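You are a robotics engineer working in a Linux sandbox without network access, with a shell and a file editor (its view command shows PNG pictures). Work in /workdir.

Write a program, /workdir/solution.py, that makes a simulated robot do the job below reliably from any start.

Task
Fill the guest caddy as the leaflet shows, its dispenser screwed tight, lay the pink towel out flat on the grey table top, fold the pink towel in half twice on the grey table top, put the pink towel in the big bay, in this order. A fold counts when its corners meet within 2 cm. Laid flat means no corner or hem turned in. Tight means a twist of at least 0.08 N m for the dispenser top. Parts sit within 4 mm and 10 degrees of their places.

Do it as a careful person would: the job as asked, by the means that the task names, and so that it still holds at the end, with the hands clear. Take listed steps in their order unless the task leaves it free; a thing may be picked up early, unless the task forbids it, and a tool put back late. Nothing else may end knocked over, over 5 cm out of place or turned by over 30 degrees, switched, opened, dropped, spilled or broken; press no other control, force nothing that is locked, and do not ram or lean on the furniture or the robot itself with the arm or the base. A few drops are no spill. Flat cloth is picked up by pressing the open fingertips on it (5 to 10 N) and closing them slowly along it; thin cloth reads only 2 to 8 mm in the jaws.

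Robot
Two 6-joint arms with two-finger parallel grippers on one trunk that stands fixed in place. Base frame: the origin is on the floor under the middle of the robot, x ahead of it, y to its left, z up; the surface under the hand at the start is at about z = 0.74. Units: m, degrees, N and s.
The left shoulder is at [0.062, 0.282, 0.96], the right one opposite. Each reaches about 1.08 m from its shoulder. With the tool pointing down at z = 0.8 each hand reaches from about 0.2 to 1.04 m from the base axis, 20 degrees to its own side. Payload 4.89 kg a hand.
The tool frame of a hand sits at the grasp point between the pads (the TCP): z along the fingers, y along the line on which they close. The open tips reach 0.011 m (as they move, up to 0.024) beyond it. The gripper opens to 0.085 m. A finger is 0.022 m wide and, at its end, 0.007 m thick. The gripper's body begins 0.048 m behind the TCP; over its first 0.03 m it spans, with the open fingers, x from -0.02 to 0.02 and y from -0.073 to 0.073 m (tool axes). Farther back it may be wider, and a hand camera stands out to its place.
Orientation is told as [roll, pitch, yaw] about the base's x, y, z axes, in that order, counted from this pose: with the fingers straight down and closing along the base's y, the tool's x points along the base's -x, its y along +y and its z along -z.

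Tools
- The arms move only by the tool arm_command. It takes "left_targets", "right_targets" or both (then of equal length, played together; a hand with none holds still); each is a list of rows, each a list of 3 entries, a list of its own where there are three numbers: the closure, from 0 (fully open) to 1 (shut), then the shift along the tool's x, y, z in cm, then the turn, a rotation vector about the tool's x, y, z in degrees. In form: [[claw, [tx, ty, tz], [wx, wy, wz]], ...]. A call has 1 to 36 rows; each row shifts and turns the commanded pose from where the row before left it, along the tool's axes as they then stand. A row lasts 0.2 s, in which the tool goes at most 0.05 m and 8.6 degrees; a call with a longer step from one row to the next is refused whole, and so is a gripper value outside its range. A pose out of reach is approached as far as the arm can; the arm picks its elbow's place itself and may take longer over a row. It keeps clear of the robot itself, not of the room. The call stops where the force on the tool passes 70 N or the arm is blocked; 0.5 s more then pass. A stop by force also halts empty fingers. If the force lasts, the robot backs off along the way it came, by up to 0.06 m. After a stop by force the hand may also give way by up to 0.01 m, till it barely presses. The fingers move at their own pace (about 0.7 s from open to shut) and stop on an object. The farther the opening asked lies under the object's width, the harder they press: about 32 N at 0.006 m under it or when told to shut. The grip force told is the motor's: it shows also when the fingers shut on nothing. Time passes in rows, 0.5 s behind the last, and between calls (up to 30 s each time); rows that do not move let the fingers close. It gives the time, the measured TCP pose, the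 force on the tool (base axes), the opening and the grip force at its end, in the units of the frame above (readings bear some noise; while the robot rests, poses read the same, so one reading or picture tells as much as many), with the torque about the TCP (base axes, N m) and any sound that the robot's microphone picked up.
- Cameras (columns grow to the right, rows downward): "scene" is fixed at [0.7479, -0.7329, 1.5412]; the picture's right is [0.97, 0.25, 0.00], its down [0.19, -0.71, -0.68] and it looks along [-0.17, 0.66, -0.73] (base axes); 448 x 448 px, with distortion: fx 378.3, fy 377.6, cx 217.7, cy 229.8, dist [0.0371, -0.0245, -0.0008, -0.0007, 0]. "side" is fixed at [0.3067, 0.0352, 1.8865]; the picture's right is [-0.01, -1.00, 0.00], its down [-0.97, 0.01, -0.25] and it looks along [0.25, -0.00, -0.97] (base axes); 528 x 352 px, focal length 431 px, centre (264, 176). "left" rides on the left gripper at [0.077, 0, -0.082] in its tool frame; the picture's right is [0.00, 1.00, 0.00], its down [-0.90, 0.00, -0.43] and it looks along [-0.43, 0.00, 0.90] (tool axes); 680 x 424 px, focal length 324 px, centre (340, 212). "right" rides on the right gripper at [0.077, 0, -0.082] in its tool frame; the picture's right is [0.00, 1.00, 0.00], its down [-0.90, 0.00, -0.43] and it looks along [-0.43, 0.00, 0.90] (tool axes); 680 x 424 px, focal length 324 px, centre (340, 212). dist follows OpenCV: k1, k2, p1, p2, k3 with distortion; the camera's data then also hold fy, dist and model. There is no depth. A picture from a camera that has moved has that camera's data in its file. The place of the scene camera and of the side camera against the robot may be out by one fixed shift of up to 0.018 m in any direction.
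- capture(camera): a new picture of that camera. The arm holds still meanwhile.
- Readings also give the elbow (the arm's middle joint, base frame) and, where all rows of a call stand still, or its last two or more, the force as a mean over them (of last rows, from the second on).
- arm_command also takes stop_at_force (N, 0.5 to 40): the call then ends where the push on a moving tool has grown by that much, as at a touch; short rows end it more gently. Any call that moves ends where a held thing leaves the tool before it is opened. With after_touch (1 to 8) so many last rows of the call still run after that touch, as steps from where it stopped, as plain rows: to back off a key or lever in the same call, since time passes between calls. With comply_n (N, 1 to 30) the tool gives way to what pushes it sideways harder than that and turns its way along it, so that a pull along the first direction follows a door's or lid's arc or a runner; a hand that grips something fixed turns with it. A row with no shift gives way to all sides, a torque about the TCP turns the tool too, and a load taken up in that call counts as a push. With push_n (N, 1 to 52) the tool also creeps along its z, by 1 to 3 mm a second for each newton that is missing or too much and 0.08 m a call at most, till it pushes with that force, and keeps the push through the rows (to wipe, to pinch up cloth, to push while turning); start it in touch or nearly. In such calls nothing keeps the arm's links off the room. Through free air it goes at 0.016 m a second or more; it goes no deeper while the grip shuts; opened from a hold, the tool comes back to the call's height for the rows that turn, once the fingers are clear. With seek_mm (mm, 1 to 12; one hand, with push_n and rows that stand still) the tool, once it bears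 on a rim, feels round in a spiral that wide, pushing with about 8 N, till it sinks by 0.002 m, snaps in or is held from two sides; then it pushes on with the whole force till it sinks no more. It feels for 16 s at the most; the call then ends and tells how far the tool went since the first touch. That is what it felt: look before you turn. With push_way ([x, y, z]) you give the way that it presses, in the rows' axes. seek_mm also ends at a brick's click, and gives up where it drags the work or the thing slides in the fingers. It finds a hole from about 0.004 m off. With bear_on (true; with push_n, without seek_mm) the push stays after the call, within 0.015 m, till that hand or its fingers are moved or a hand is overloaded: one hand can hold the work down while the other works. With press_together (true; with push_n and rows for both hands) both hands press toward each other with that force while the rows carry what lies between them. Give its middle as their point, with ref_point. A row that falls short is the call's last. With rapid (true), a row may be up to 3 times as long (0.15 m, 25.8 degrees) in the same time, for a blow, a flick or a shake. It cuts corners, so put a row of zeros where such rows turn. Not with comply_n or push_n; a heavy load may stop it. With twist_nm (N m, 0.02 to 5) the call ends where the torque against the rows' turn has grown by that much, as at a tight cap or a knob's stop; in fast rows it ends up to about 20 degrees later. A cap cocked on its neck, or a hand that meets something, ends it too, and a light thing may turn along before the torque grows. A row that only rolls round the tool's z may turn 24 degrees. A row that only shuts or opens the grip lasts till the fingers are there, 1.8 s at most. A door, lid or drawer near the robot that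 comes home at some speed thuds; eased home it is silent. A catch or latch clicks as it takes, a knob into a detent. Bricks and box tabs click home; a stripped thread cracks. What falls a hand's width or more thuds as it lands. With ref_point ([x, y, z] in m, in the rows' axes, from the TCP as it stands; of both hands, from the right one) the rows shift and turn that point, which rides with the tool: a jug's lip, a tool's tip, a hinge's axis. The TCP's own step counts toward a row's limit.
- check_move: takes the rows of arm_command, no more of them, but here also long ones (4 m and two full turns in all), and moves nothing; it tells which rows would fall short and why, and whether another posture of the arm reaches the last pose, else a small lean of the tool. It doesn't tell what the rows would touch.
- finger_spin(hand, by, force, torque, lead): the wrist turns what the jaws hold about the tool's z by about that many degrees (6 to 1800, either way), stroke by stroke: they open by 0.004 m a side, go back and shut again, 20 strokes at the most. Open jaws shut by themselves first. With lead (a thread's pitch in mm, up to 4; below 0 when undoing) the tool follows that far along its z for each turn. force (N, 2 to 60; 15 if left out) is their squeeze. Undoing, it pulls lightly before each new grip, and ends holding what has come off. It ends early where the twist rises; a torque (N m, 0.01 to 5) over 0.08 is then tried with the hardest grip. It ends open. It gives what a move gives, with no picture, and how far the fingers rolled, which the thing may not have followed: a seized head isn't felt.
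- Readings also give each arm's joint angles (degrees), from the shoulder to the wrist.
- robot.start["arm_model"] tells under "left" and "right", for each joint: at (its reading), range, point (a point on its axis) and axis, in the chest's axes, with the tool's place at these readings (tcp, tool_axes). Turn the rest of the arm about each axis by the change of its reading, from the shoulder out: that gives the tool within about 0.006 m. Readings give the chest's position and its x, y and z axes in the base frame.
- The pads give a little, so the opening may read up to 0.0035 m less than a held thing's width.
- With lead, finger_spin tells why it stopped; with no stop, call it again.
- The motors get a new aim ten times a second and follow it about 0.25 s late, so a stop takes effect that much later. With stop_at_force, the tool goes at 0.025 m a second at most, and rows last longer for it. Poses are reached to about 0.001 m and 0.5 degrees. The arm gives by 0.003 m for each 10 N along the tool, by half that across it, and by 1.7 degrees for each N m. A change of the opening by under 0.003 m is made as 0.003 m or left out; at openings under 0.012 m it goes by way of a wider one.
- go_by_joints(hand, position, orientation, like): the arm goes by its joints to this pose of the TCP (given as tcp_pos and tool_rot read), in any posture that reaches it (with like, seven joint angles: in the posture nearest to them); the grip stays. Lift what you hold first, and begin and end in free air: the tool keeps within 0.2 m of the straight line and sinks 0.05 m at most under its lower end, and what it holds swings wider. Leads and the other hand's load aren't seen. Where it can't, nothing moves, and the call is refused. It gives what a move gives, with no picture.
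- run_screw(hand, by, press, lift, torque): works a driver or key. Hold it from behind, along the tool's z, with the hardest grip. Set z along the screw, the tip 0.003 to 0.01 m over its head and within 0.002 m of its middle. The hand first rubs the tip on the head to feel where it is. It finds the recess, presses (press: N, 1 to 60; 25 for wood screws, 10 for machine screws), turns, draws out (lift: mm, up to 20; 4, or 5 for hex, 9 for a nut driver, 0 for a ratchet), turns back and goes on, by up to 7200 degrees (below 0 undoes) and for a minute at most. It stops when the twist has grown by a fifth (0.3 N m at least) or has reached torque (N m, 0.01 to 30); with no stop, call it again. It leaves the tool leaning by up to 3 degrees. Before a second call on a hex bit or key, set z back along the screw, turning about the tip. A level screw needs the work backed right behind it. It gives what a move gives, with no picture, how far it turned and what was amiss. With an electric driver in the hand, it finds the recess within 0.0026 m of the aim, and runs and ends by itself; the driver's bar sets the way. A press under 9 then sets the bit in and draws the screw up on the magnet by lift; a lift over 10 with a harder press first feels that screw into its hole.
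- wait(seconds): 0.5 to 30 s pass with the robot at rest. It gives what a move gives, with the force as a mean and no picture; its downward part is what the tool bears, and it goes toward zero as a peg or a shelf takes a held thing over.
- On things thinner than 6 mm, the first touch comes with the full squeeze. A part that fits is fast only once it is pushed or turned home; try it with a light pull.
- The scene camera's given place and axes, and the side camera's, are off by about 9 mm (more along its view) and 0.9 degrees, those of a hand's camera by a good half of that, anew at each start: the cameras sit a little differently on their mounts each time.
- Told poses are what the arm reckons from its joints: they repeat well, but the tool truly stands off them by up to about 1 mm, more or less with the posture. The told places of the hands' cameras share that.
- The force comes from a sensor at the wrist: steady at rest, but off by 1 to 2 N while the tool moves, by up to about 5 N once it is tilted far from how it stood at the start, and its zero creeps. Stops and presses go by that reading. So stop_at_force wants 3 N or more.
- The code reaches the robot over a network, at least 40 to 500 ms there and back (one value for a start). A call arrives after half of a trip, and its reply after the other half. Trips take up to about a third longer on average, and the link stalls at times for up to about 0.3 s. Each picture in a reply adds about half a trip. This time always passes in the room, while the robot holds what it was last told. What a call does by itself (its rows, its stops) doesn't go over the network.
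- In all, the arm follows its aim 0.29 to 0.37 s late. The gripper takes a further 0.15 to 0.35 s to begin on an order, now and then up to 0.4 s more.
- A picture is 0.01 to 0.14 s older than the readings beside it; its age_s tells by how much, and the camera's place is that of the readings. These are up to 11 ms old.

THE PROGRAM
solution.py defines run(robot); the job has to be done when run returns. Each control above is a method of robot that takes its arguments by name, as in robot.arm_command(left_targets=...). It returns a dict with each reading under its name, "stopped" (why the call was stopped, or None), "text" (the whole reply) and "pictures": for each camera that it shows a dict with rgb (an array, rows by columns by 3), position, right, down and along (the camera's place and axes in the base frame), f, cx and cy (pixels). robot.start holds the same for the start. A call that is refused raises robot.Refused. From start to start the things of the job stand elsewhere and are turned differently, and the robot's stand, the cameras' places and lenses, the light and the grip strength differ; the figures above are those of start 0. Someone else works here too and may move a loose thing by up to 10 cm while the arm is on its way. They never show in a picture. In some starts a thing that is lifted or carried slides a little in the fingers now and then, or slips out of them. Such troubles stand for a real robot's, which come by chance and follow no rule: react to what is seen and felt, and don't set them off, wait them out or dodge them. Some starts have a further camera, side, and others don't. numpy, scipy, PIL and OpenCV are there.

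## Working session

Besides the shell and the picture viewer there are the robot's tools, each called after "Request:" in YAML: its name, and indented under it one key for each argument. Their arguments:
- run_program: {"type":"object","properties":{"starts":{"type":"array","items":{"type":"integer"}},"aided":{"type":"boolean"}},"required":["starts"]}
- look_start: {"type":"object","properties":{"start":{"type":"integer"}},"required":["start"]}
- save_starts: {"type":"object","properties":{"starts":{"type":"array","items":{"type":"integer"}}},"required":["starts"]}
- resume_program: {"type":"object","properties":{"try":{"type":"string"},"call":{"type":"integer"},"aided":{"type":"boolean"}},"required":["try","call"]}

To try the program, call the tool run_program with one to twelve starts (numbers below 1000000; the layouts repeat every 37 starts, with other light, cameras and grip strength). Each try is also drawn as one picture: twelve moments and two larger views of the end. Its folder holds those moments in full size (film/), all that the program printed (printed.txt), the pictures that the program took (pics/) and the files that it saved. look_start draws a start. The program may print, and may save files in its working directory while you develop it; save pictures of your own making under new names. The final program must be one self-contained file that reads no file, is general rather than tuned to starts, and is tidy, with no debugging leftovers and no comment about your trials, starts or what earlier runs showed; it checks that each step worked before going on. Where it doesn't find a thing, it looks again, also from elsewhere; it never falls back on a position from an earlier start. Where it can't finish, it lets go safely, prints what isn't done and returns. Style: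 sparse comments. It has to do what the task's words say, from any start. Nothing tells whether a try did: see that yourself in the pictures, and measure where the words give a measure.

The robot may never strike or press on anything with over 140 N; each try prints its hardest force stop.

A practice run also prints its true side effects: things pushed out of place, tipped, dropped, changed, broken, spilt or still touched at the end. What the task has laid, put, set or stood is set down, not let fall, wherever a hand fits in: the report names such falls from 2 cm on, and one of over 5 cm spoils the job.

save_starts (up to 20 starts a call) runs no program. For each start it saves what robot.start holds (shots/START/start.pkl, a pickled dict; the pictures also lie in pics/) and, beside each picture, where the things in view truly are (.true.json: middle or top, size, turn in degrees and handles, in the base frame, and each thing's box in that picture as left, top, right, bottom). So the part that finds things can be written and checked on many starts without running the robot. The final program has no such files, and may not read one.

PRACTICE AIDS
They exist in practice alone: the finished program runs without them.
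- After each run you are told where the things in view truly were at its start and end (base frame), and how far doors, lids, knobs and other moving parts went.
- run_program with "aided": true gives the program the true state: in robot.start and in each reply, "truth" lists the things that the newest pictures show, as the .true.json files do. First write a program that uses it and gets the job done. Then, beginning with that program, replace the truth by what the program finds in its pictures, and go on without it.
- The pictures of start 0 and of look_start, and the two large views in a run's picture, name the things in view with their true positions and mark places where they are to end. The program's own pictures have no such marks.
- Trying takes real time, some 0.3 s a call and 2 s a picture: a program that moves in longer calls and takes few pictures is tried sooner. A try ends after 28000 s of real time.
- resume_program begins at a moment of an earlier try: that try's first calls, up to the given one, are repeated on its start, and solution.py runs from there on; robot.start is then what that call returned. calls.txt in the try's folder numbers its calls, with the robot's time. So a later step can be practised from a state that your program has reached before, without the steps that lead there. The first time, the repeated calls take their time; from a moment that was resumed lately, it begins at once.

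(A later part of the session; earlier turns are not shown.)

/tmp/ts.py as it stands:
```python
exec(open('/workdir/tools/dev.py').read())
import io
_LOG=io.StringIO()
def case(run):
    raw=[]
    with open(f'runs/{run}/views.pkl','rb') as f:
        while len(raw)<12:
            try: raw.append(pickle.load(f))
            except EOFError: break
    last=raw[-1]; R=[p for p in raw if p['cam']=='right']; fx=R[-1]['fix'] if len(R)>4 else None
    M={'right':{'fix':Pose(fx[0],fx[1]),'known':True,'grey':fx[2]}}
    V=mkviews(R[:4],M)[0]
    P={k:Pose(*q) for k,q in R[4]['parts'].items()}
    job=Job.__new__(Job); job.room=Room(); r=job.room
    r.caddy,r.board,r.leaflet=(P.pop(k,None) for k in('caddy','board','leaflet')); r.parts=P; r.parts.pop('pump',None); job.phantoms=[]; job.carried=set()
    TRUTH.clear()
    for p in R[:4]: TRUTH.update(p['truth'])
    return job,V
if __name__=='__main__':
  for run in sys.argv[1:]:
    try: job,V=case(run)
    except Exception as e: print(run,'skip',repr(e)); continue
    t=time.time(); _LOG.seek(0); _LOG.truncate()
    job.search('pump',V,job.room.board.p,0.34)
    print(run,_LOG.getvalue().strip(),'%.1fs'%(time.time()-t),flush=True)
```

```bash
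cd /workdir; for d in runs/037_start*; do echo "== $d"; grep -n "variant\|VAR\|ATTEMPT\|APART\|FAILED" $d/log.txt | cut -c1-190; done | head -150
```

```text
== runs/037_start12
208: 430 ATTEMPT 1 -0.026 -1.000
321: 702 APART table 39.449 [[0.0,1.0],[6.0,-3.0],[-32.0,6.0],[-1.0,-2.0]] TRUE adj 38 max 42 [[2.0,-3.0],[-35.0,8.0],[6.0,-1.0],[-3.0,2.0]]
338: 737 FAILED the second fold does not lie well
339: 737 ATTEMPT 2 -0.026 -1.000
422: 934 APART table 50.554 [[6.0,-3.0],[11.0,-11.0],[4.0,-1.0],[-37.0,4.0]] TRUE adj 50 max 50 [[-36.0,5.0],[12.0,-10.0],[2.0,-1.0],[5.0,0.0]]
439: 969 FAILED the second fold does not lie well
440: 969 ATTEMPT 3 -0.030 -1.000
463:1046 FAILED what is held is no corner
477:1090 FAILED what is held is no corner
483:1110 FAILED it does not lie flat
== runs/037_start13
204: 417 ATTEMPT 1 -0.030 1.000
278: 606 APART table 37.037 [[-26.0,21.0],[5.0,3.0],[-27.0,21.0],[-1.0,10.0]] TRUE adj 34 max 34 [[-0.0,10.0],[-16.0,14.0],[5.0,7.0],[-25.0,23.0]]
279: 606 FAILED its corners lie 37 mm apart
280: 606 ATTEMPT 2 -0.026 1.000
363: 816 FAILED a layer is not in the jaws
383: 867 FAILED the second fold does not lie well
384: 867 ATTEMPT 3 -0.026 1.000
400: 914 FAILED what is held is no corner
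414: 958 FAILED what is held is no corner
428:1002 FAILED what is held is no corner
468:1117 FAILED the towel was lost or caught (stopped in row 19 (right hand): the force on the tool passed its limit at 70 N (the readings are from after the stop); the commanded pose is now
475:1142 FAILED it does not lie flat
== runs/037_start14
208: 453 ATTEMPT 1 -0.030 1.000
311: 710 APART table 25.609 [[1.0,-3.0],[10.0,-9.0],[2.0,-2.0],[-15.0,-2.0]] TRUE adj 22 max 27 [[4.0,-8.0],[-15.0,-0.0],[10.0,-7.0],[3.0,-0.0]]
334: 762 APART table 13.032 [[2.0,-4.0],[7.0,-9.0],[3.0,-4.0],[-6.0,-6.0]] TRUE adj 12 max 14 [[-7.0,-6.0],[3.0,-10.0],[7.0,-8.0],[4.0,-2.0]]
360: 819 APART bay 11.783 [[2.0,0.0],[3.0,-2.0],[-6.0,5.0],[-1.0,3.0]] TRUE adj 14 max 14 [[-4.0,6.0],[-9.0,-2.0],[5.0,-1.0],[3.0,2.0]]
361: 819 FAILED its corners lie 13 mm apart
362: 819 ATTEMPT 2 -0.026 1.000
434:1011 FAILED a layer is not in the jaws
467:1077 APART table 29.765 [[-17.0,18.0],[4.0,3.0],[-20.0,19.0],[-23.0,14.0]] TRUE adj 27 max 29 [[-22.0,13.0],[1.0,8.0],[5.0,5.0],[-17.0,20.0]]
490:1125 APART table 27.785 [[-18.0,16.0],[5.0,-1.0],[-18.0,15.0],[-1.0,-2.0]] TRUE adj 26 max 26 [[-1.0,-1.0],[-1.0,6.0],[5.0,2.0],[-16.0,17.0]]
491:1125 FAILED its corners lie 28 mm apart
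== runs/037_start15
90: 189 FAILED pump no way to take it
94: 210 FAILED pump no way to take it
101: 220 FAILED pump no way to take it
105: 225 FAILED pump no way to take it
112: 235 FAILED pump no way to take it
116: 240 FAILED pump no way to take it
123: 250 FAILED pump no way to take it
127: 255 FAILED pump no way to take it
134: 265 FAILED pump no way to take it
138: 269 FAILED pump no way to take it
255: 455 ATTEMPT 1 -0.030 -1.000
343: 658 APART table 23.648 [[7.0,-2.0],[17.0,-14.0],[6.0,-1.0],[-3.0,-2.0]] TRUE adj 20 max 25 [[14.0,-9.0],[-4.0,-1.0],[18.0,-13.0],[8.0,1.0]]
366: 706 APART table 18.775 [[8.0,-0.0],[22.0,-13.0],[8.0,-1.0],[9.0,-8.0]] TRUE adj 18 max 18 [[15.0,-9.0],[20.0,-10.0],[23.0,-11.0],[10.0,1.0]]
389: 753 APART table 21.804 [[-9.0,16.0],[6.0,2.0],[-10.0,17.0],[6.0,4.0]] TRUE adj 19 max 19 [[6.0,4.0],[0.0,7.0],[4.0,7.0],[-8.0,17.0]]
412: 799 APART table 24.662 [[9.0,-2.0],[26.0,-19.0],[9.0,-1.0],[24.0,-17.0]] TRUE adj 26 max 26 [[29.0,-17.0],[16.0,-11.0],[21.0,-9.0],[10.0,1.0]]
413: 799 FAILED its corners lie 25 mm apart
414: 799 ATTEMPT 2 -0.026 1.000
498: 994 APART table 20.616 [[-11.0,13.0],[6.0,4.0],[-12.0,14.0],[-1.0,6.0]] TRUE adj 17 max 22 [[-18.0,8.0],[-1.0,8.0],[4.0,7.0],[-9.0,14.0]]
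521:1038 APART table 23.084 [[-15.0,17.0],[5.0,7.0],[-16.0,17.0],[-12.0,13.0]] TRUE adj 21 max 21 [[-5.0,13.0],[-0.0,8.0],[5.0,9.0],[-14.0,18.0]]
544:1082 APART table 21.049 [[-13.0,15.0],[5.0,4.0],[-12.0,15.0],[-7.0,9.0]] TRUE adj 19 max 19 [[-6.0,9.0],[-1.0,6.0],[5.0,6.0],[-11.0,16.0]]
567:1127 APART table 19.868 [[-8.0,18.0],[5.0,7.0],[-11.0,18.0],[-8.0,8.0]] TRUE adj 18 max 18 [[-6.0,7.0],[0.0,5.0],[5.0,8.0],[-9.0,18.0]]
593:1182 APART bay 17.816 [[2.0,2.0],[12.0,-13.0],[0.0,0.0],[5.0,-2.0]] TRUE adj 20 max 20 [[14.0,-14.0],[-2.0,-7.0],[8.0,-4.0],[2.0,2.0]]
594:1182 FAILED its corners lie 20 mm apart
== runs/037_start20
208: 435 ATTEMPT 1 -0.026 -1.000
294: 649 APART table 37.589 [[10.0,-4.0],[23.0,-14.0],[9.0,-1.0],[-11.0,1.0]] TRUE adj 26 max 39 [[12.0,-9.0],[-12.0,1.0],[25.0,-13.0],[10.0,-0.0]]
317: 697 APART table 51.604 [[9.0,-1.0],[19.0,-12.0],[-27.0,7.0],[-29.0,8.0]] TRUE adj 37 max 53 [[-4.0,-3.0],[21.0,-12.0],[-29.0,8.0],[8.0,0.0]]
340: 746 APART table 36.991 [[-9.0,20.0],[6.0,7.0],[-12.0,21.0],[-28.0,23.0]] TRUE adj 31 max 37 [[-28.0,22.0],[6.0,9.0],[-22.0,21.0],[-10.0,22.0]]
363: 794 APART table 28.716 [[-9.0,15.0],[5.0,5.0],[-10.0,17.0],[-20.0,20.0]] TRUE adj 28 max 28 [[-20.0,18.0],[-19.0,19.0],[6.0,8.0],[-9.0,19.0]]
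364: 794 FAILED its corners lie 29 mm apart
365: 794 ATTEMPT 2 -0.030 1.000
383: 853 FAILED what is held is no corner
459:1061 FAILED a layer is not in the jaws
491:1124 APART table 25.097 [[-13.0,18.0],[3.0,3.0],[-16.0,20.0],[-18.0,15.0]] TRUE adj 22 max 22 [[-17.0,12.0],[-1.0,7.0],[-13.0,20.0],[3.0,5.0]]
514:1172 APART table 25.826 [[-13.0,19.0],[4.0,2.0],[-15.0,19.0],[-10.0,17.0]] TRUE adj 24 max 24 [[-5.0,14.0],[-2.0,13.0],[-14.0,20.0],[4.0,4.0]]
537:1218 APART table 28.837 [[10.0,-2.0],[21.0,-16.0],[2.0,4.0],[3.0,6.0]] TRUE adj 20 max 28 [[2.0,7.0],[8.0,0.0],[22.0,-14.0],[10.0,-1.0]]
560:1265 APART table 35.122 [[-14.0,20.0],[4.0,1.0],[-19.0,23.0],[-20.0,26.0]] TRUE adj 25 max 33 [[-21.0,27.0],[-14.0,21.0],[-15.0,22.0],[4.0,4.0]]
561:1265 FAILED its corners lie 35 mm apart
== runs/037_start24
53:  98 FAILED pump the fingers did not get down to it
214: 415 ATTEMPT 1 -0.030 1.000
314: 656 APART table 18.877 [[-13.0,-3.0],[6.0,-3.0],[1.0,1.0],[2.0,-1.0]] TRUE adj 21 max 25 [[-19.0,-2.0],[2.0,2.0],[6.0,0.0],[-14.0,-2.0]]
337: 702 APART table 21.070 [[-15.0,-0.0],[6.0,-1.0],[5.0,-1.0],[5.0,-7.0]] TRUE adj 20 max 20 [[-1.0,-12.0],[4.0,0.0],[6.0,0.0],[-14.0,1.0]]
360: 746 APART table 18.499 [[-12.0,1.0],[6.0,-3.0],[6.0,-2.0],[-3.0,-7.0]] TRUE adj 18 max 18 [[-2.0,-13.0],[0.0,-1.0],[6.0,0.0],[-12.0,2.0]]
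383: 790 APART table 37.139 [[-7.0,1.0],[19.0,-25.0],[10.0,-1.0],[4.0,-5.0]] TRUE adj 37 max 37 [[21.0,-24.0],[3.0,-3.0],[11.0,0.0],[-5.0,2.0]]
384: 790 FAILED its corners lie 37 mm apart
385: 790 ATTEMPT 2 -0.030 1.000
455: 962 FAILED a layer is not in the jaws
487:1021 APART table 30.892 [[-24.0,7.0],[5.0,-4.0],[-1.0,4.0],[-13.0,3.0]] TRUE adj 31 max 31 [[-14.0,5.0],[-2.0,6.0],[4.0,-3.0],[-24.0,9.0]]
488:1021 FAILED its corners lie 31 mm apart
489:1021 ATTEMPT 3 -0.030 -1.000
534:1127 FAILED it does not lie flat
== runs/037_start28
204: 387 ATTEMPT 1 -0.030 -1.000
317: 642 APART table 11.951 [[4.0,-4.0],[10.0,-10.0],[2.0,-2.0],[5.0,-6.0]] TRUE adj 31 max 36 [[5.0,-6.0],[-26.0,-2.0],[10.0,-7.0],[3.0,-2.0]]
343: 695 APART bay 31.980 [[4.0,5.0],[4.0,3.0],[-25.0,15.0],[-25.0,11.0]] TRUE adj 33 max 36 [[5.0,-1.0],[-5.0,1.0],[-26.0,17.0],[5.0,5.0]]
344: 695 FAILED its corners lie 32 mm apart
345: 695 ATTEMPT 2 -0.030 1.000
351: 717 FAILED the towel was lost or caught (stopped in row 11 (left hand): the held thing left the tool; the commanded pose is now the measured one)
436: 907 APART table 19.365 [[4.0,-4.0],[9.0,-13.0],[3.0,-4.0],[-8.0,-5.0]] TRUE adj 19 max 19 [[-9.0,-4.0],[9.0,-12.0],[-1.0,-4.0],[4.0,-3.0]]
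459: 947 APART table 26.612 [[4.0,-1.0],[4.0,-2.0],[-21.0,8.0],[-20.0,7.0]] TRUE adj 29 max 29 [[-22.0,9.0],[2.0,-7.0],[1.0,-2.0],[4.0,0.0]]
482: 988 APART table 10.605 [[4.0,-2.0],[4.0,-4.0],[2.0,-3.0],[-5.0,-6.0]] TRUE adj 11 max 11 [[-6.0,-7.0],[1.0,-8.0],[3.0,-5.0],[4.0,-2.0]]
508:1042 APART bay 15.333 [[5.0,2.0],[11.0,-12.0],[4.0,0.0],[8.0,-8.0]] TRUE adj 17 max 17 [[13.0,-12.0],[-3.0,-6.0],[1.0,-1.0],[6.0,1.0]]
509:1042 FAILED its corners lie 15 mm apart
510:1042 ATTEMPT 3 -0.026 -1.000
516:1065 FAILED the towel was lost or caught (stopped in row 13 (left hand): the held thing left the tool; the commanded pose is now the measured one)
552:1143 FAILED it does not lie flat
== runs/037_start30
201: 434 ATTEMPT 1 -0.030 -1.000
275: 631 APART table 13.014 [[-6.0,8.0],[5.0,1.0],[-1.0,9.0],[-2.0,10.0]] TRUE adj 18 max 26 [[-1.0,11.0],[-19.0,12.0],[5.0,4.0],[-6.0,10.0]]
301: 691 APART bay 39.455 [[3.0,-1.0],[4.0,-4.0],[-28.0,19.0],[-27.0,19.0]] TRUE adj 36 max 40 [[-2.0,11.0],[-29.0,21.0],[5.0,-1.0],[2.0,2.0]]
302: 691 FAILED its corners lie 39 mm apart
303: 691 ATTEMPT 2 -0.030 -1.000
373: 885 FAILED a layer is not in the jaws
405: 947 APART table 33.060 [[-26.0,19.0],[3.0,4.0],[-26.0,19.0],[-1.0,9.0]] TRUE adj 32 max 32 [[-18.0,12.0],[-1.0,11.0],[5.0,6.0],[-24.0,21.0]]
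406: 947 FAILED its corners lie 33 mm apart
407: 947 ATTEMPT 3 -0.026 1.000
484:1157 FAILED the second fold does not lie well
== runs/037_start36
157: 312 FAILED holder it is no longer there
216: 420 ATTEMPT 1 -0.030 -1.000
290: 605 APART table 23.527 [[-8.0,3.0],[5.0,-5.0],[-10.0,3.0],[-17.0,2.0]] TRUE adj 15 max 22 [[-17.0,2.0],[-3.0,-5.0],[5.0,-2.0],[-7.0,4.0]]
313: 650 APART table 21.026 [[-14.0,11.0],[5.0,2.0],[-14.0,11.0],[-5.0,-0.0]] TRUE adj 18 max 20 [[-5.0,-0.0],[1.0,-4.0],[5.0,4.0],[-12.0,11.0]]
336: 696 APART table 18.596 [[-12.0,4.0],[6.0,-2.0],[-11.0,4.0],[-11.0,-0.0]] TRUE adj 15 max 15 [[-9.0,-2.0],[-5.0,-6.0],[5.0,1.0],[-9.0,5.0]]
359: 743 APART table 30.046 [[-10.0,3.0],[12.0,-18.0],[-9.0,2.0],[7.0,-13.0]] TRUE adj 29 max 29 [[13.0,-17.0],[2.0,-9.0],[6.0,-1.0],[-8.0,4.0]]
360: 743 FAILED its corners lie 30 mm apart
361: 743 ATTEMPT 2 -0.030 -1.000
444: 950 APART table 30.109 [[5.0,-3.0],[14.0,-10.0],[-14.0,1.0],[-13.0,2.0]] TRUE adj 24 max 30 [[9.0,-7.0],[-13.0,2.0],[14.0,-10.0],[3.0,-1.0]]
467: 994 APART table 13.958 [[-5.0,4.0],[6.0,-1.0],[-7.0,4.0],[-7.0,-0.0]] TRUE adj 13 max 14 [[-7.0,-2.0],[4.0,-1.0],[6.0,1.0],[-6.0,5.0]]
493:1049 APART bay 12.868 [[-5.0,4.0],[5.0,-4.0],[-6.0,3.0],[-4.0,-4.0]] TRUE adj 12 max 16 [[-11.0,-1.0],[-5.0,-3.0],[5.0,-2.0],[-5.0,4.0]]
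494:1049 FAILED its corners lie 14 mm apart
495:1049 ATTEMPT 3 -0.026 -1.000
505:1088 FAILED it does not lie flat
== runs/037_start5
205: 404 ATTEMPT 1 -0.030 1.000
279: 594 FAILED a layer is not in the jaws
311: 656 APART table 19.672 [[-10.0,5.0],[4.0,-1.0],[-14.0,6.0],[0.0,2.0]] TRUE adj 18 max 22 [[1.0,3.0],[-17.0,7.0],[5.0,3.0],[-10.0,8.0]]
334: 699 APART table 32.773 [[-14.0,7.0],[5.0,0.0],[-24.0,10.0],[-26.0,11.0]] TRUE adj 30 max 32 [[2.0,1.0],[-24.0,14.0],[6.0,4.0],[-10.0,9.0]]
351: 735 FAILED the second fold does not lie well
352: 735 ATTEMPT 2 -0.030 -1.000
435: 926 APART table 24.402 [[-6.0,9.0],[5.0,2.0],[-10.0,10.0],[-17.0,11.0]] TRUE adj 20 max 25 [[-18.0,12.0],[1.0,8.0],[6.0,6.0],[-9.0,12.0]]
458: 968 APART table 40.590 [[-6.0,15.0],[6.0,4.0],[-31.0,18.0],[-31.0,20.0]] TRUE adj 32 max 41 [[-2.0,10.0],[-31.0,22.0],[7.0,8.0],[-9.0,16.0]]
481:1012 APART table 22.446 [[-11.0,11.0],[5.0,3.0],[-16.0,12.0],[-7.0,10.0]] TRUE adj 20 max 20 [[-6.0,11.0],[-2.0,7.0],[6.0,6.0],[-13.0,14.0]]
504:1058 APART table 21.824 [[-8.0,14.0],[5.0,2.0],[-13.0,14.0],[-0.0,1.0]] TRUE adj 20 max 20 [[0.0,-0.0],[0.0,-0.0],[6.0,7.0],[-11.0,16.0]]
505:1058 FAILED its corners lie 22 mm apart
506:1058 ATTEMPT 3 -0.030 1.000
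588:1263 FAILED a layer is not in the jaws
620:1330 APART table 19.894 [[-10.0,-3.0],[6.0,-2.0],[-13.0,3.0],[1.0,1.0]] TRUE adj 17 max 21 [[1.0,3.0],[-15.0,6.0],[6.0,1.0],[-11.0,-0.0]]
643:1373 APART table 15.106 [[-11.0,0.0],[4.0,-2.0],[1.0,1.0],[-7.0,4.0]] TRUE adj 14 max 14 [[-3.0,4.0],[0.0,4.0],[5.0,2.0],[-9.0,2.0]]
669:1424 APART bay 25.712 [[-3.0,7.0],[4.0,1.0],[-12.0,20.0],[-13.0,20.0]] TRUE adj 19 max 26 [[-13.0,22.0],[-7.0,13.0],[4.0,2.0],[-4.0,5.0]]
670:1424 FAILED its corners lie 26 mm apart
== runs/037_start7
69: 126 FAILED pump the fingers did not get down to it
77: 140 FAILED pump the fingers did not get down to it
```

```bash
cd /workdir; cat tools/data.py; sed -n 70,112p runs/037_start15/log.txt | cut -c1-170
sed -i "s/    last=raw\[-1\];/    for p in raw: p['rgb']=cv2.imdecode(p['png'],1)\n    last=raw[-1];/" /tmp/ts.py
timeout 100 python /tmp/ts.py 028_start16 027_start16 027_start53 027_start90 026_start53 > /tmp/a.out & timeout 100 python /tmp/ts.py 028_start12 034_start12 037_start12 028_start5 028_start9 034_start1; wait; cat /tmp/a.out
```

```text
import pickle, cv2, numpy as np, glob
def load(run):
    out=[]
    with open(f'/workdir/runs/{run}/views.pkl','rb') as f:
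        while True:
            try: p=pickle.load(f)
            except EOFError: break
            p['rgb']=cv2.imdecode(p.pop('png'),1); out.append(p)
    return out
def bgr(p): return np.ascontiguousarray(p['rgb'][...,::-1])
def alltruth(V):
    T={}
    for v in V: T.update(v['truth'])
    return T
S7=[0,1,2,4,12,13,15,17,25,27,28,34]
 136 caddy [0.277,-0.024] -0.362 0.853 263 err [-0.2  0.3 -0.4] tilt 0/0
 136 refit pump 1 0.720 err [-0.4 -0.1  0.5] tilt 103/103
 136 plan pump left 4.643 w 0.032 0.048 yaw 91 lean 48 goal tilt 0
 141 pic 23 l
 141 refit pump 2 0.686 err [-1.5  0.4  3.8] tilt 105/103
 145 down l off [-0.2 -0.4  0.2] yaw 91 F [-1.4,2.9,0.4] gap 48.0 
 146 shut l [0.564,0.243,0.778] yaw 91 F [-1.4,2.9,0.7] gap 32.1 
 148 lifted l [0.564,0.242,0.803] yaw 91 F [-1.6,2.8,0.0] gap 32.1 
 152 pic 24 l
 152 in hand pump 0.414 [-0.18,0.18,0.086] [-0.0,-1.0,0.0] err [ 0.2 -3.3 -1. ] tilt 1/2
 152 caddy [-0.076,0.745] -0.500 0.357 6 err [-0.3  1.  -0.4] tilt 0/0
 152 refit bottle 1 0.522 err [-1.3 -0.2  0.5] tilt 0/0
 158 lower l off [0.6 0.3 6.7] yaw 98 F [2.0,-1.4,-0.1] gap 32.1 stopped in row 21 (left hand): the force on the tool changed by as much as was asked; the commanded pose 
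 175 seek l off [0.5 0.1 3.3] yaw 97 F [2.3,-0.4,6.4] gap 32.1 
 182 pic 25 l
 182 caddy [-0.506,0.012] -0.270 0.834 182 err [-0.7  0.3 -0.4] tilt 0/0
 182 refit pump 1 0.258 err [-1.7  3.7 -4.9] tilt 1/10
 185 pic 26 l
 189 pic 27 l
 189 search pump 0.456 err [ -1.2 -57.9 -62.6] tilt 101/10
 189 FAILED pump no way to take it
 210 pic 28 l
 210 caddy [0.118,0.665] -0.198 0.818 160 err [-0.6  0.9 -0.4] tilt 0/0
 210 refit pump 1 0.462 err [  0.4 -58.1 -62.9] tilt 100/10
 210 FAILED pump no way to take it
 215 pic 29 l
 218 pic 30 l
 218 find caddy [-0.14,-0.852,0.0] -0.186 0.848 err [-0.7  0.1 -0.4] tilt 0/0
 220 pic 31 l
 220 caddy [0.175,0.592] -0.230 0.826 160 err [-0.5  0.7 -0.4] tilt 0/0
 220 refit pump 1 0.451 err [  1.8 -56.6 -59.7] tilt 118/11
 220 FAILED pump no way to take it
 225 pic 32 l
 225 caddy [0.154,-0.09] -0.173 0.817 156 err [-0.4  0.6 -0.3] tilt 0/0
 225 refit pump 1 0.474 err [  2.9 -57.2 -58.3] tilt 120/12
 225 FAILED pump no way to take it
 230 pic 33 l
 232 pic 34 l
 232 find caddy [-0.044,-0.577,-0.0] -0.161 0.855 err [-0.4  0.  -0.4] tilt 0/0
 235 pic 35 l
 235 caddy [-0.025,0.685] -0.269 0.823 158 err [-0.5  0.7 -0.4] tilt 0/0
 235 refit pump 1 0.465 err [  2.1 -57.9 -59. ] tilt 119/11
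 235 FAILED pump no way to take it
028_start12 0 search pump 0.578 err [ 0.7 -0.  -3.2] tilt 115/122 1.3s
034_start12 0 search pump 0.545 err [ 4.3 -2.7 -8.4] tilt 106/122 1.4s
037_start12 0 search pump 0.526 err [ 3.5 -2.4 -7.8] tilt 107/122 1.3s
028_start5 0 search pump 0.505 err [ 0.5 -3.2  7.8] tilt 96/84 1.3s
028_start9 0 search pump 0.611 err [ 1.5 -3.   7. ] tilt 91/85 1.5s
034_start1 0 search pump 0.643 err [-1.2  1.5  3.1] tilt 104/103 1.4s
028_start16 0 search pump 0.537 err [-1.3 -1.7 -1.8] tilt 118/122 1.4s
027_start16 0 search pump 0.446 err [ -1.8 -17.6   0.5] tilt 114/122 1.3s
027_start53 0 search pump 0.443 err [-1.1  1.3 -5.4] tilt 113/122 1.3s
027_start90 0 search pump 0.509 err [ 0.1  0.1 -2.6] tilt 116/122 1.4s
026_start53 0 search pump 0.458 err [ 0.7 -0.8 -1.2] tilt 114/122 1.3s
```

```bash
cd /workdir; grep -h "search pump" runs/0[23]*/log.txt | awk '{print $4}' | sort -n | awk '{a[NR]=$1} END{print NR,a[1],a[2],a[3],a[5],a[10],a[20],a[int(NR/2)],a[NR]}'; grep "search pump" runs/0[23]*/log.txt | sort -k5 -n | head -24 | cut -c1-140; for s in 1155 1232 1351 1391 1429 1469 1509 1549; do echo "== $s"; grep -v "in place" runs/038_start$s/printed.txt | cut -c1-110; done
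```

```text
37 0.456 0.471 0.498 0.505 0.537 0.602 0.581 0.745
runs/037_start15/log.txt: 189 search pump 0.456 err [ -1.2 -57.9 -62.6] tilt 101/10
runs/037_start20/log.txt:  14 search pump 0.471 err [ -9.3 -11.3   5.2] tilt 106/103
runs/037_start30/log.txt:  14 search pump 0.498 err [ 4.9 -0.6 -0.2] tilt 103/103
runs/037_start5/log.txt:  11 search pump 0.500 err [ 0.7 -3.4  6.8] tilt 94/84
runs/028_start5/log.txt:  11 search pump 0.505 err [ 0.5 -3.2  7.8] tilt 96/84
runs/034_start3/log.txt:  11 search pump 0.508 err [ 2.3 -3.   0.3] tilt 99/103
runs/028_start3/log.txt:  10 search pump 0.523 err [ 2.9 -3.6  0.2] tilt 98/103
runs/037_start12/log.txt:  12 search pump 0.526 err [ 3.5 -2.4 -7.8] tilt 107/122
runs/037_start13/log.txt:  13 search pump 0.528 err [-1.4 14.   1.4] tilt 109/103
runs/028_start16/log.txt:  12 search pump 0.537 err [-1.3 -1.7 -1.8] tilt 118/122
runs/034_start12/log.txt:  12 search pump 0.545 err [ 4.3 -2.7 -8.4] tilt 106/122
runs/037_start7/log.txt:  11 search pump 0.550 err [0.1 0.4 1.4] tilt 104/103
runs/034_start13/log.txt:  13 search pump 0.559 err [-1.6 15.2  1.9] tilt 107/103
runs/028_start17/log.txt:  12 search pump 0.561 err [-1.3  0.3  8. ] tilt 93/84
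runs/034_start6/log.txt:  11 search pump 0.568 err [ 3.9 -4.5  4.6] tilt 104/103
runs/037_start14/log.txt:  14 search pump 0.573 err [-2.2  0.2 -0.4] tilt 101/103
runs/028_start12/log.txt:  12 search pump 0.578 err [ 0.7 -0.  -3.2] tilt 115/122
runs/028_start0/log.txt:  10 search pump 0.581 err [ 1.7 -2.3  2.8] tilt 102/103
runs/037_start9/log.txt:  10 search pump 0.582 err [ 1.9 -3.4  6. ] tilt 92/85
runs/034_start9/log.txt:  10 search pump 0.602 err [ 1.8 -2.8  5.6] tilt 90/85
runs/028_start9/log.txt:  10 search pump 0.611 err [ 1.5 -3.   7. ] tilt 91/85
runs/028_start21/log.txt:  14 search pump 0.622 err [-3.  -3.8  2.6] tilt 103/103
runs/034_start34/log.txt:  11 search pump 0.627 err [1.5 1.6 1.8] tilt 104/103
runs/028_start14/log.txt:  14 search pump 0.628 err [-1.2  1.4  0.2] tilt 103/103
== 1155
  121 s  pump: the fingers did not get down to it
  556 s  towel: flat
  644 s  towel: folded twice, its corners 28 mm apart
  691 s  towel: folded twice, its corners 19 mm apart
  742 s  towel: in the bay, its corners 17 mm apart
== 1232
  320 s  holder: it slipped from the fingers
  521 s  towel: flat
  586 s  towel: a layer is not in the jaws
  634 s  towel: the second fold does not lie well
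  737 s  towel: flat
  825 s  towel: folded twice, its corners 24 mm apart
  870 s  towel: folded twice, its corners 33 mm apart
  912 s  towel: folded twice, its corners 7 mm apart
  961 s  towel: in the bay, its corners 69 mm apart
 1105 s  towel: flat
 1196 s  towel: folded twice, its corners 32 mm apart
 1240 s  towel: folded twice, its corners 19 mm apart
 1293 s  towel: in the bay, its corners 18 mm apart
== 1351
  250 s  lid: it is no longer there
  290 s  lid: it slipped from the fingers
  398 s  soap: it has shifted in the fingers
  426 s  soap: it has shifted in the fingers
  451 s  soap: it has shifted in the fingers
  604 s  towel: flat
  664 s  towel: a layer is not in the jaws
  709 s  towel: the second fold does not lie well
  912 s  towel: flat
  976 s  towel: a layer is not in the jaws
 1033 s  towel: folded twice, its corners 28 mm apart
 1145 s  towel: flat
 1234 s  towel: folded twice, its corners 21 mm apart
 1277 s  towel: folded twice, its corners 29 mm apart
 1314 s  towel: the second fold does not lie well
 1415 s  towel: flat
 1500 s  towel: folded twice, its corners 32 mm apart
 1544 s  towel: folded twice, its corners 27 mm apart
 1586 s  towel: folded twice, its corners 18 mm apart
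 1639 s  towel: in the bay, its corners 15 mm apart
== 1391
  503 s  towel: flat
  568 s  towel: a layer is not in the jaws
  634 s  towel: folded twice, its corners 45 mm apart
  739 s  towel: flat
  812 s  towel: a layer is not in the jaws
  876 s  towel: folded twice, its corners 38 mm apart
  980 s  towel: flat
 1048 s  towel: a layer is not in the jaws
 1115 s  towel: folded twice, its corners 36 mm apart
 1221 s  towel: flat
 1282 s  towel: a layer is not in the jaws
 1314 s  towel: a layer is not in the jaws
 1328 s  towel: the first fold does not lie well
 1386 s  towel: what is held is no corner
 1430 s  towel: what is held is no corner
 1606 s  towel: flat
 1678 s  towel: a layer is not in the jaws
 1741 s  towel: folded twice, its corners 34 mm apart
 1846 s  towel: flat
 1942 s  towel: folded twice, its corners 29 mm apart
 1987 s  towel: folded twice, its corners 19 mm apart
 2042 s  towel: in the bay, its corners 14 mm apart
== 1429
  361 s  soap: it has shifted in the fingers
  474 s  towel: flat
  537 s  towel: a layer is not in the jaws
  589 s  towel: folded twice, its corners 47 mm apart
  687 s  towel: flat
  778 s  towel: folded twice, its corners 32 mm apart
  820 s  towel: folded twice, its corners 16 mm apart
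  872 s  towel: in the bay, its corners 8 mm apart
== 1469
  101 s  pump: it slipped from the fingers
  373 s  soap: it has shifted in the fingers
  428 s  soap: it has shifted in the fingers
  581 s  towel: flat
  664 s  towel: folded twice, its corners 5 mm apart
  708 s  towel: folded twice, its corners 4 mm apart
  758 s  towel: in the bay, its corners 38 mm apart
  809 s  towel: what is held is no corner
  924 s  towel: flat
 1011 s  towel: folded twice, its corners 34 mm apart
 1052 s  towel: folded twice, its corners 26 mm apart
 1095 s  towel: folded twice, its corners 10 mm apart
 1148 s  towel: in the bay, its corners 44 mm apart
 1266 s  towel: the towel was lost or caught (stopped in row 5 (left hand): the held thing left the tool; the 
 1399 s  towel: flat
 1483 s  towel: folded twice, its corners 15 mm apart
 1525 s  towel: folded twice, its corners 28 mm apart
 1566 s  towel: folded twice, its corners 17 mm apart
 1618 s  towel: in the bay, its corners 35 mm apart
 1756 s  towel: flat
 1818 s  towel: a layer is not in the jaws
 1875 s  towel: folded twice, its corners 28 mm apart
 1916 s  towel: folded twice, its corners 20 mm apart
 1958 s  towel: folded twice, its corners 19 mm apart
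 2006 s  towel: in the bay, its corners 27 mm apart
 2170 s  towel: flat
 2240 s  towel: a layer is not in the jaws
 2269 s  towel: a layer is not in the jaws
 2282 s  towel: the first fold does not lie well
 2352 s  towel: what is held is no corner
 2393 s  towel: what is held is no corner
 2433 s  towel: what is held is no corner
 2474 s  towel: what is held is no corner
 2515 s  towel: what is held is no corner
 2632 s  towel: flat
 2720 s  towel: folded twice, its corners 31 mm apart
 2763 s  towel: folded twice, its corners 12 mm apart
 2813 s  towel: in the bay, its corners 17 mm apart
== 1509
  101 s  bottle: it does not go into its place
  608 s  towel: flat
  671 s  towel: a layer is not in the jaws
  728 s  towel: folded twice, its corners 35 mm apart
  846 s  towel: the cloth could not be pinched
  942 s  towel: flat
 1028 s  towel: folded twice, its corners 26 mm apart
 1072 s  towel: folded twice, its corners 29 mm apart
 1156 s  towel: what is held is no corner
 1196 s  towel: what is held is no corner
 1236 s  towel: what is held is no corner
 1276 s  towel: what is held is no corner
 1317 s  towel: what is held is no corner
 1415 s  towel: flat
 1480 s  towel: a layer is not in the jaws
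 1515 s  towel: a layer is not in the jaws
 1525 s  towel: the first fold does not lie well
 1578 s  towel: what is held is no corner
 1618 s  towel: what is held is no corner
 1732 s  towel: flat
 1824 s  towel: folded twice, its corners 35 mm apart
 1867 s  towel: folded twice, its corners 23 mm apart
 1909 s  towel: folded twice, its corners 12 mm apart
 1958 s  towel: in the bay, its corners 7 mm apart
== 1549
  105 s  bottle: it does not go into its place
  304 s  jar: it is no longer there
  327 s  jar: it slipped from the fingers
  462 s  holder: it has shifted in the fingers
  526 s  soap: it has shifted in the fingers
  766 s  towel: flat
  858 s  towel: folded twice, its corners 27 mm apart
  900 s  towel: folded twice, its corners 32 mm apart
  943 s  towel: folded twice, its corners 38 mm apart
  987 s  towel: folded twice, its corners 45 mm apart
 1022 s  towel: the second fold does not lie well
 1170 s  towel: flat
 1261 s  towel: folded twice, its corners 11 mm apart
 1304 s  towel: folded twice, its corners 30 mm apart
 1339 s  towel: the second fold does not lie well
 1440 s  towel: flat
 1506 s  towel: a layer is not in the jaws
 1561 s  towel: folded twice, its corners 44 mm apart
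 1676 s  towel: what is held is no corner
 1717 s  towel: what is held is no corner
 1834 s  towel: flat
 1926 s  towel: folded twice, its corners 32 mm apart
 1969 s  towel: folded twice, its corners 14 mm apart
 2018 s  towel: in the bay, its corners 32 mm apart
 2118 s  towel: flat
 2184 s  towel: a layer is not in the jaws
 2241 s  towel: the second fold does not lie well
 2372 s  towel: flat
 2437 s  towel: a layer is not in the jaws
 2462 s  towel: a layer is not in the jaws
 2475 s  towel: the first fold does not lie well
 2606 s  towel: flat
 2668 s  towel: a layer is not in the jaws
 2720 s  towel: folded twice, its corners 35 mm apart
 2875 s  towel: flat
 2960 s  towel: folded twice, its corners 38 mm apart
 3002 s  towel: folded twice, its corners 41 mm apart
 3046 s  towel: folded twice, its corners 50 mm apart
 3096 s  towel: in the bay, its corners 59 mm apart
Stopped: the towel is not folded well and in the bay. Not done: lay out, fold and stow the towel.
```

```bash
cd /workdir; grep -n -A14 "def variant" runs/037_start5/solution.py; grep -n "^FOLDS" runs/03[4-8]_start{5,1,0,9,1114}/solution.py runs/028_start0/solution.py 2>/dev/null; sed -n 205,312p runs/037_start5/log.txt | cut -c1-230
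```

```text
2227:def variant(robot):
2228-    V.update(seed=int(robot.start['right_tcp_pos'][0] * 1e4), limit=1080, sq=-25, bay=-40, never=-1, lax=0.003, hope=0.027, sqo=0.065, sto=0.065,
2229-             f1=dict(open=0.047, bias=0.001, drag=0.04, low=0.004, aside=(0.018, -0.018), recline=60),
2230-             f2=dict(open=0.051, bias=0.0005, drag=0.05, low=0.012, aside=(0.022, -0.028), recline=45))
2231-    return 9
2232-def attempt(left):
2233-    r = np.random.default_rng(V['seed'] * 10 + left)
2234-    V['f2'].update(aside=(0.022, r.choice([-0.026, -0.030])), bias=r.choice([-0.001, 0.001]))
2235-    log('ATTEMPT', left, V['f2']['aside'][1], V['f2']['bias'] * 1000)
2236-import traceback
2237-def _install(self, name, real=Whole.install):
2238-    try:
2239-        if NOW[0] < 700: real(self, name)
2240-    except Exception:
2241-        log('CRASH', traceback.format_exc()); self.back_off()
runs/038_start1114/solution.py:1919:FOLDS = {1: (0.047, 0.001, (0.018, -0.018), 0.04, 0.004, 60), 2: (0.051, 0, (0.022, -0.03), 0.05, 0.012, 45)}
 404 ATTEMPT 1 -0.030 1.000
 409 pic 49 r
 409   T [[0.555,-0.187,0.746],[0.603,-0.087,0.747],[0.64,0.054,0.743],[0.516,-0.153,0.796]] 0.310 0.796 sides [0.111,0.146,0.247,0.072]
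 409   O [0.547,-0.047] -37.5 [0.19,0.271] area 0.309 whole  [0.641,0.054]:0.7 [0.392,-0.092]:1.0
 420 pinch 44 c2 l off [ -3.3 -22.2  -4.6] yaw -13 F [0.3,2.4,7.3] gap 4.4 
 420   at l [613.8,6.4,742.9]
 425 carry l off [ 1.1 -1.3 -4.4] yaw 45 F [0.3,1.0,-1.0] gap 4.4 
 428 carry l off [-1.2  0.1 -0.2] yaw 45 F [0.0,0.5,-0.4] gap 4.4 
 431 pic 50 r
 431   T [[0.508,-0.132,0.743],[0.597,0.025,0.748],[0.556,0.181,1.001],[0.559,0.137,0.786]] 0.300 1.025 sides [0.181,0.3,0.219,0.277]
 431   O [0.532,0.028] -2.0 [0.168,0.319] area 0.372 cut  [0.507,-0.132]:0.6
 431 last 0.397
 431 trailing [0.507,-0.132,0.743] 0.637 0.397
 443 pinch 44 c0 r off [-16.4  13.5  -5.4] yaw 49 F [1.7,-0.8,7.2] gap 4.4 
 443   at r [480.5,-85.4,742.1]
 446 carry l off [-0.2 -0.4  0.4] yaw 45 F [-0.5,0.1,0.3] gap 4.4 
 446 carry r off [ 1.4  1.  -3.1] yaw 45 F [0.3,0.4,0.1] gap 4.4 
 446 diagonal 0.480 1.000
 446   Tp [[0.552,-0.371,1.002],[0.544,-0.21,0.855],[0.558,0.152,1.011],[0.582,-0.009,0.853]] 0.260 1.036 sides [0.218,0.394,0.227,0.393]
 455 carry l off [0.7 0.2 0.2] yaw 45 F [-0.4,-2.3,-0.8] gap 4.4 
 455 carry r off [-0.2 -0.2  0.3] yaw 45 F [0.5,2.6,-0.1] gap 4.4 
 456 carry l off [-0.6  0.4 -0.4] yaw 45 F [0.3,0.6,-0.6] gap 4.4 
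 462 pic 51 l
 462   T [[0.452,-0.409,0.773],[0.579,-0.26,0.748],[0.393,0.077,0.749],[0.618,-0.054,0.746]] 0.570 0.800 sides [0.197,0.385,0.26,0.393]
 462   O [0.519,-0.18] -0.6 [0.193,0.471] area 0.501 cut  [0.581,-0.264]:0.9 [0.619,-0.054]:0.6
 472 pinch 44 c3 l off [-10.2 -19.1  -4.7] yaw -30 F [0.4,3.2,7.6] gap 4.4 
 472   at l [578.4,-90.5,742.8]
 476 carry l off [-0.5 -1.8 -3.4] yaw -0 F [-0.6,0.6,-1.3] gap 4.4 
 476 carry r off [-1.1 -1.7  0. ] yaw 90 F [-0.1,-0.7,-1.3] gap 4.4 
 476 edge length 0.348 [0, -90]
 476   Tp [[0.361,-0.302,1.014],[0.375,-0.301,0.803],[0.331,0.108,0.802],[0.368,0.069,1.005]] 0.170 1.040 sides [0.211,0.411,0.21,0.371]
 484 carry l off [1.  0.3 1.1] yaw 0 F [-0.9,0.3,-1.6] gap 4.4 
 484 carry r off [0.5 0.1 0.2] yaw 90 F [-0.8,0.0,0.0] gap 4.4 
 490 pic 52 r
 490   T [[0.702,-0.295,0.744],[0.45,-0.299,0.743],[0.4,0.096,0.743],[0.672,0.107,0.744]] 0.980 0.752 sides [0.252,0.398,0.272,0.403]
 490   O [0.546,-0.105] 3.7 [0.284,0.422] area 1.014 whole  [0.427,-0.299]:2.7 [0.455,-0.32]:2.7 [0.702,-0.298]:1.4 [0.672,0.106]:0.9 [0.401,0.097]:0.5
 502 pinch 44 c3 l off [  3.8 -21.8  -4.6] yaw 7 F [-0.9,2.9,6.4] gap 6.5 
 502   at l [661.7,52.6,742.8]
 502 pinch 44 c0 r off [-4.4 20.5 -5.1] yaw 12 F [0.3,-2.2,6.8] gap 4.4 
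 502   at r [673.8,-252.0,742.4]
 506 carry l off [ 0.8 -0.5 -1.4] yaw 1 F [0.5,0.5,-1.3] gap 5.7 
 506 carry r off [ 0.4  2.2 -2.1] yaw 0 F [0.6,0.5,-0.9] gap 4.4 
 506 edge length 0.318 [0, 0]
 506   Tp [[0.378,-0.274,1.026],[0.343,-0.293,0.79],[0.316,0.106,0.802],[0.368,0.054,1.005]] 0.190 1.039 sides [0.239,0.4,0.216,0.329]
 514 carry l off [ 1.1 -0.   0.2] yaw 0 F [-0.1,-0.1,-0.6] gap 6.0 
 514 carry r off [ 1.7 -0.2  1.8] yaw -0 F [-0.4,0.3,0.2] gap 4.4 
 521 pic 53 r
 521   T [[0.688,-0.305,0.743],[0.418,-0.327,0.743],[0.398,0.09,0.743],[0.669,0.095,0.744]] 0.980 0.752 sides [0.271,0.417,0.271,0.4]
 521   O [0.537,-0.113] 2.2 [0.288,0.419] area 1.025 whole FLAT [0.415,-0.328]:0.7 [0.687,-0.306]:1.9 [0.671,0.095]:0.8 [0.398,0.091]:0.8
 521 pair 0.408 0.067 False 3/-12/t0/r60 3/0/t0/r60
 541 pinch 47 c-1 l off [ 2.8 -0.7 -4.9] yaw 3 F [0.6,0.6,7.6] gap 6.0 
 541   at l [428.1,-117.3,744.0]
 541 pinch 47 c-1 r off [ 1.1 -0.1 -4.9] yaw 3 F [-0.4,-1.5,7.3] gap 4.4 
 541   at r [662.1,-105.1,742.0]
 543 carry l off [ 0.1  0.7 -3.6] yaw 3 F [0.2,0.4,-0.8] gap 4.4 
 543 carry r off [-0.8  0.2 -3.4] yaw 2 F [-0.2,-0.1,-0.1] gap 4.4 
 548 carry l off [-0.3 -0.6  0.4] yaw -7 F [-1.0,0.0,-0.5] gap 3.9 
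 548 carry r off [-0.   0.4 -0.5] yaw -0 F [1.6,-0.2,1.2] gap 4.4 
 548   Tp [[0.683,0.101,0.768],[0.413,0.097,0.77],[0.411,0.111,0.774],[0.689,0.11,0.78]] 0.090 0.969 sides [0.27,0.015,0.278,0.016]
 554 carry l off [0.6 1.2 0.7] yaw -0 F [0.4,1.8,4.2] gap 3.9 
 554 carry r off [0.4 1.1 1.3] yaw 0 F [-1.0,1.7,5.7] gap 4.4 
 554   Tp [[0.686,0.025,0.744],[0.409,0.023,0.743],[0.411,0.026,0.749],[0.689,0.024,0.751]] 0.490 0.762 sides [0.277,0.007,0.278,0.008]
 565 pic 54 r
 565   T [[0.682,0.021,0.744],[0.405,0.012,0.743],[0.406,0.015,0.749],[0.685,0.019,0.751]] 0.500 0.763 sides [0.277,0.007,0.279,0.008]
 565   O [0.545,-0.086] 1.3 [0.288,0.216] area 0.529 whole  [0.403,-0.199]:1.5 [0.685,-0.191]:1.1 [0.686,0.02]:0.9 [0.404,0.016]:0.5
 565 pair 0.588 0.041 False -90/-0/t0/r45 90/0/t0/r45
 591 pinch 51 c-1 l off [ 1.4  0.3 -3.8] yaw -90 F [-0.5,-0.4,10.2] gap 7.5 
 591   at l [547.4,-11.5,745.6]
 591 pinch 51 c-1 r off [ 0.7  0.4 -4.7] yaw 90 F [-0.2,0.6,10.1] gap 9.1 
 591   at r [546.1,-172.4,744.7]
 592 carry l off [-0.9  0.9 -5.9] yaw -90 F [0.2,0.6,-1.4] gap 6.8 
 592 carry r off [-0.6  0.2 -4.3] yaw 89 F [0.3,-0.1,-0.3] gap 8.8 
 594 carry l off [ 0.5 -0.5  5.1] yaw -90 F [-1.4,1.4,8.4] gap 6.8 
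 594 carry r off [0.3 0.2 1.7] yaw 89 F [-0.4,-0.9,6.1] gap 8.8 
 594 FAILED a layer is not in the jaws
 604 pic 55 r
 604   T [[0.651,0.026,0.744],[0.382,0.011,0.744],[0.386,0.015,0.749],[0.652,0.024,0.749]] 0.500 0.766 sides [0.269,0.008,0.266,0.005]
 604   O [0.524,-0.085] 1.7 [0.279,0.211] area 0.504 cut  [0.663,-0.187]:0.6 [0.651,0.024]:0.8
 605 pic 56 r
 605   T [[0.651,0.026,0.744],[0.382,0.011,0.744],[0.386,0.015,0.749],[0.652,0.024,0.749]] 0.500 0.766 sides [0.269,0.008,0.266,0.005]
 605   O [0.523,-0.084] 1.3 [0.279,0.208] area 0.504 whole  [0.386,-0.191]:1.2 [0.662,-0.185]:0.5 [0.652,0.024]:0.5 [0.384,0.015]:0.8
 607 pic 57 r
 607   T [[0.651,0.026,0.744],[0.382,0.011,0.744],[0.386,0.015,0.749],[0.652,0.024,0.749]] 0.500 0.766 sides [0.269,0.008,0.266,0.005]
 607   O [0.522,-0.084] 1.7 [0.282,0.211] area 0.512 whole  [0.384,-0.194]:1.3 [0.663,-0.185]:0.6 [0.652,0.026]:0.7 [0.383,0.015]:0.6
 607 pair 0.747 0.038 False -88/-0/t0/r45 92/0/t0/r45
 628 pinch 51 c-1 l off [ 1.5  0.4 -2.7] yaw -88 F [0.1,-0.2,10.5] gap 13.3 
 628   at l [521.5,-9.2,746.7]
 628 pinch 51 c-1 r off [ 0.9  0.7 -4.6] yaw 92 F [0.2,-0.5,10.5] gap 8.8 
 628   at r [525.0,-166.9,744.8]
 630 carry l off [-1.6  0.6 -4.8] yaw -88 F [0.4,0.5,-1.6] gap 9.6 
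 630 carry r off [-1.1 -0.  -4.3] yaw 91 F [-0.2,-0.2,0.2] gap 8.3 
 633 carry l off [ 0.3 -0.4  0.1] yaw -90 F [0.5,-0.5,1.1] gap 8.3 
 633 carry r off [ 0.8 -0.7 -0.3] yaw 90 F [0.0,2.2,1.1] gap 7.5 
 633   Tp [[0.749,0.03,0.765],[0.721,0.03,0.766],[0.708,0.034,0.767],[0.752,0.034,0.784]] 0.110 0.902 sides [0.028,0.014,0.047,0.02]
 638 carry l off [ 1.7 -0.9  4.4] yaw -90 F [3.6,0.0,9.1] gap 8.1 
 638 carry r off [ 1.4 -0.4  3.3] yaw 90 F [2.7,0.1,7.7] gap 7.3 
 638   Tp [[0.659,0.029,0.751],[0.655,0.029,0.743],[0.637,0.032,0.743],[0.645,0.033,0.762]] 0.240 0.775 sides [0.009,0.018,0.021,0.018]
 648 pic 58 r
 648   T [[0.66,0.027,0.751],[0.656,0.027,0.743],[0.638,0.031,0.743],[0.645,0.032,0.761]] 0.270 0.766 sides [0.009,0.018,0.019,0.019]
 648   O [0.583,-0.072] -0.3 [0.156,0.216] area 0.282 whole  [0.506,-0.167]:1.3 [0.649,-0.181]:0.7 [0.661,0.027]:2.0 [0.505,0.034]:0.4
 652 pic 59 l
 652   T [[0.66,0.027,0.751],[0.656,0.027,0.743],[0.638,0.031,0.743],[0.645,0.032,0.761]] 0.270 0.766 sides [0.009,0.018,0.019,0.019]
 652   O [0.617,-0.071] -1.2 [0.085,0.207] area 0.144 cut  [0.647,-0.176]:0.6 [0.662,0.027]:1.3
 656 pic 60 l
 656   T [[0.66,0.027,0.751],[0.656,0.027,0.743],[0.638,0.031,0.743],[0.645,0.032,0.761]] 0.270 0.766 sides [0.009,0.018,0.019,0.019]
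 656   O [0.571,-0.068] -2.4 [0.171,0.206] area 0.261 cut  [0.489,0.015]:2.3 [0.646,-0.175]:0.9 [0.66,0.022]:3.0
 656 APART table 19.672 [[-10.0,5.0],[4.0,-1.0],[-14.0,6.0],[0.0,2.0]] TRUE adj 18 max 22 [[1.0,3.0],[-17.0,7.0],[5.0,3.0],[-10.0,8.0]]
 656 pair 0.732 0.040 True -90/-0/t22/r-25 90/0/t22/r-25
```

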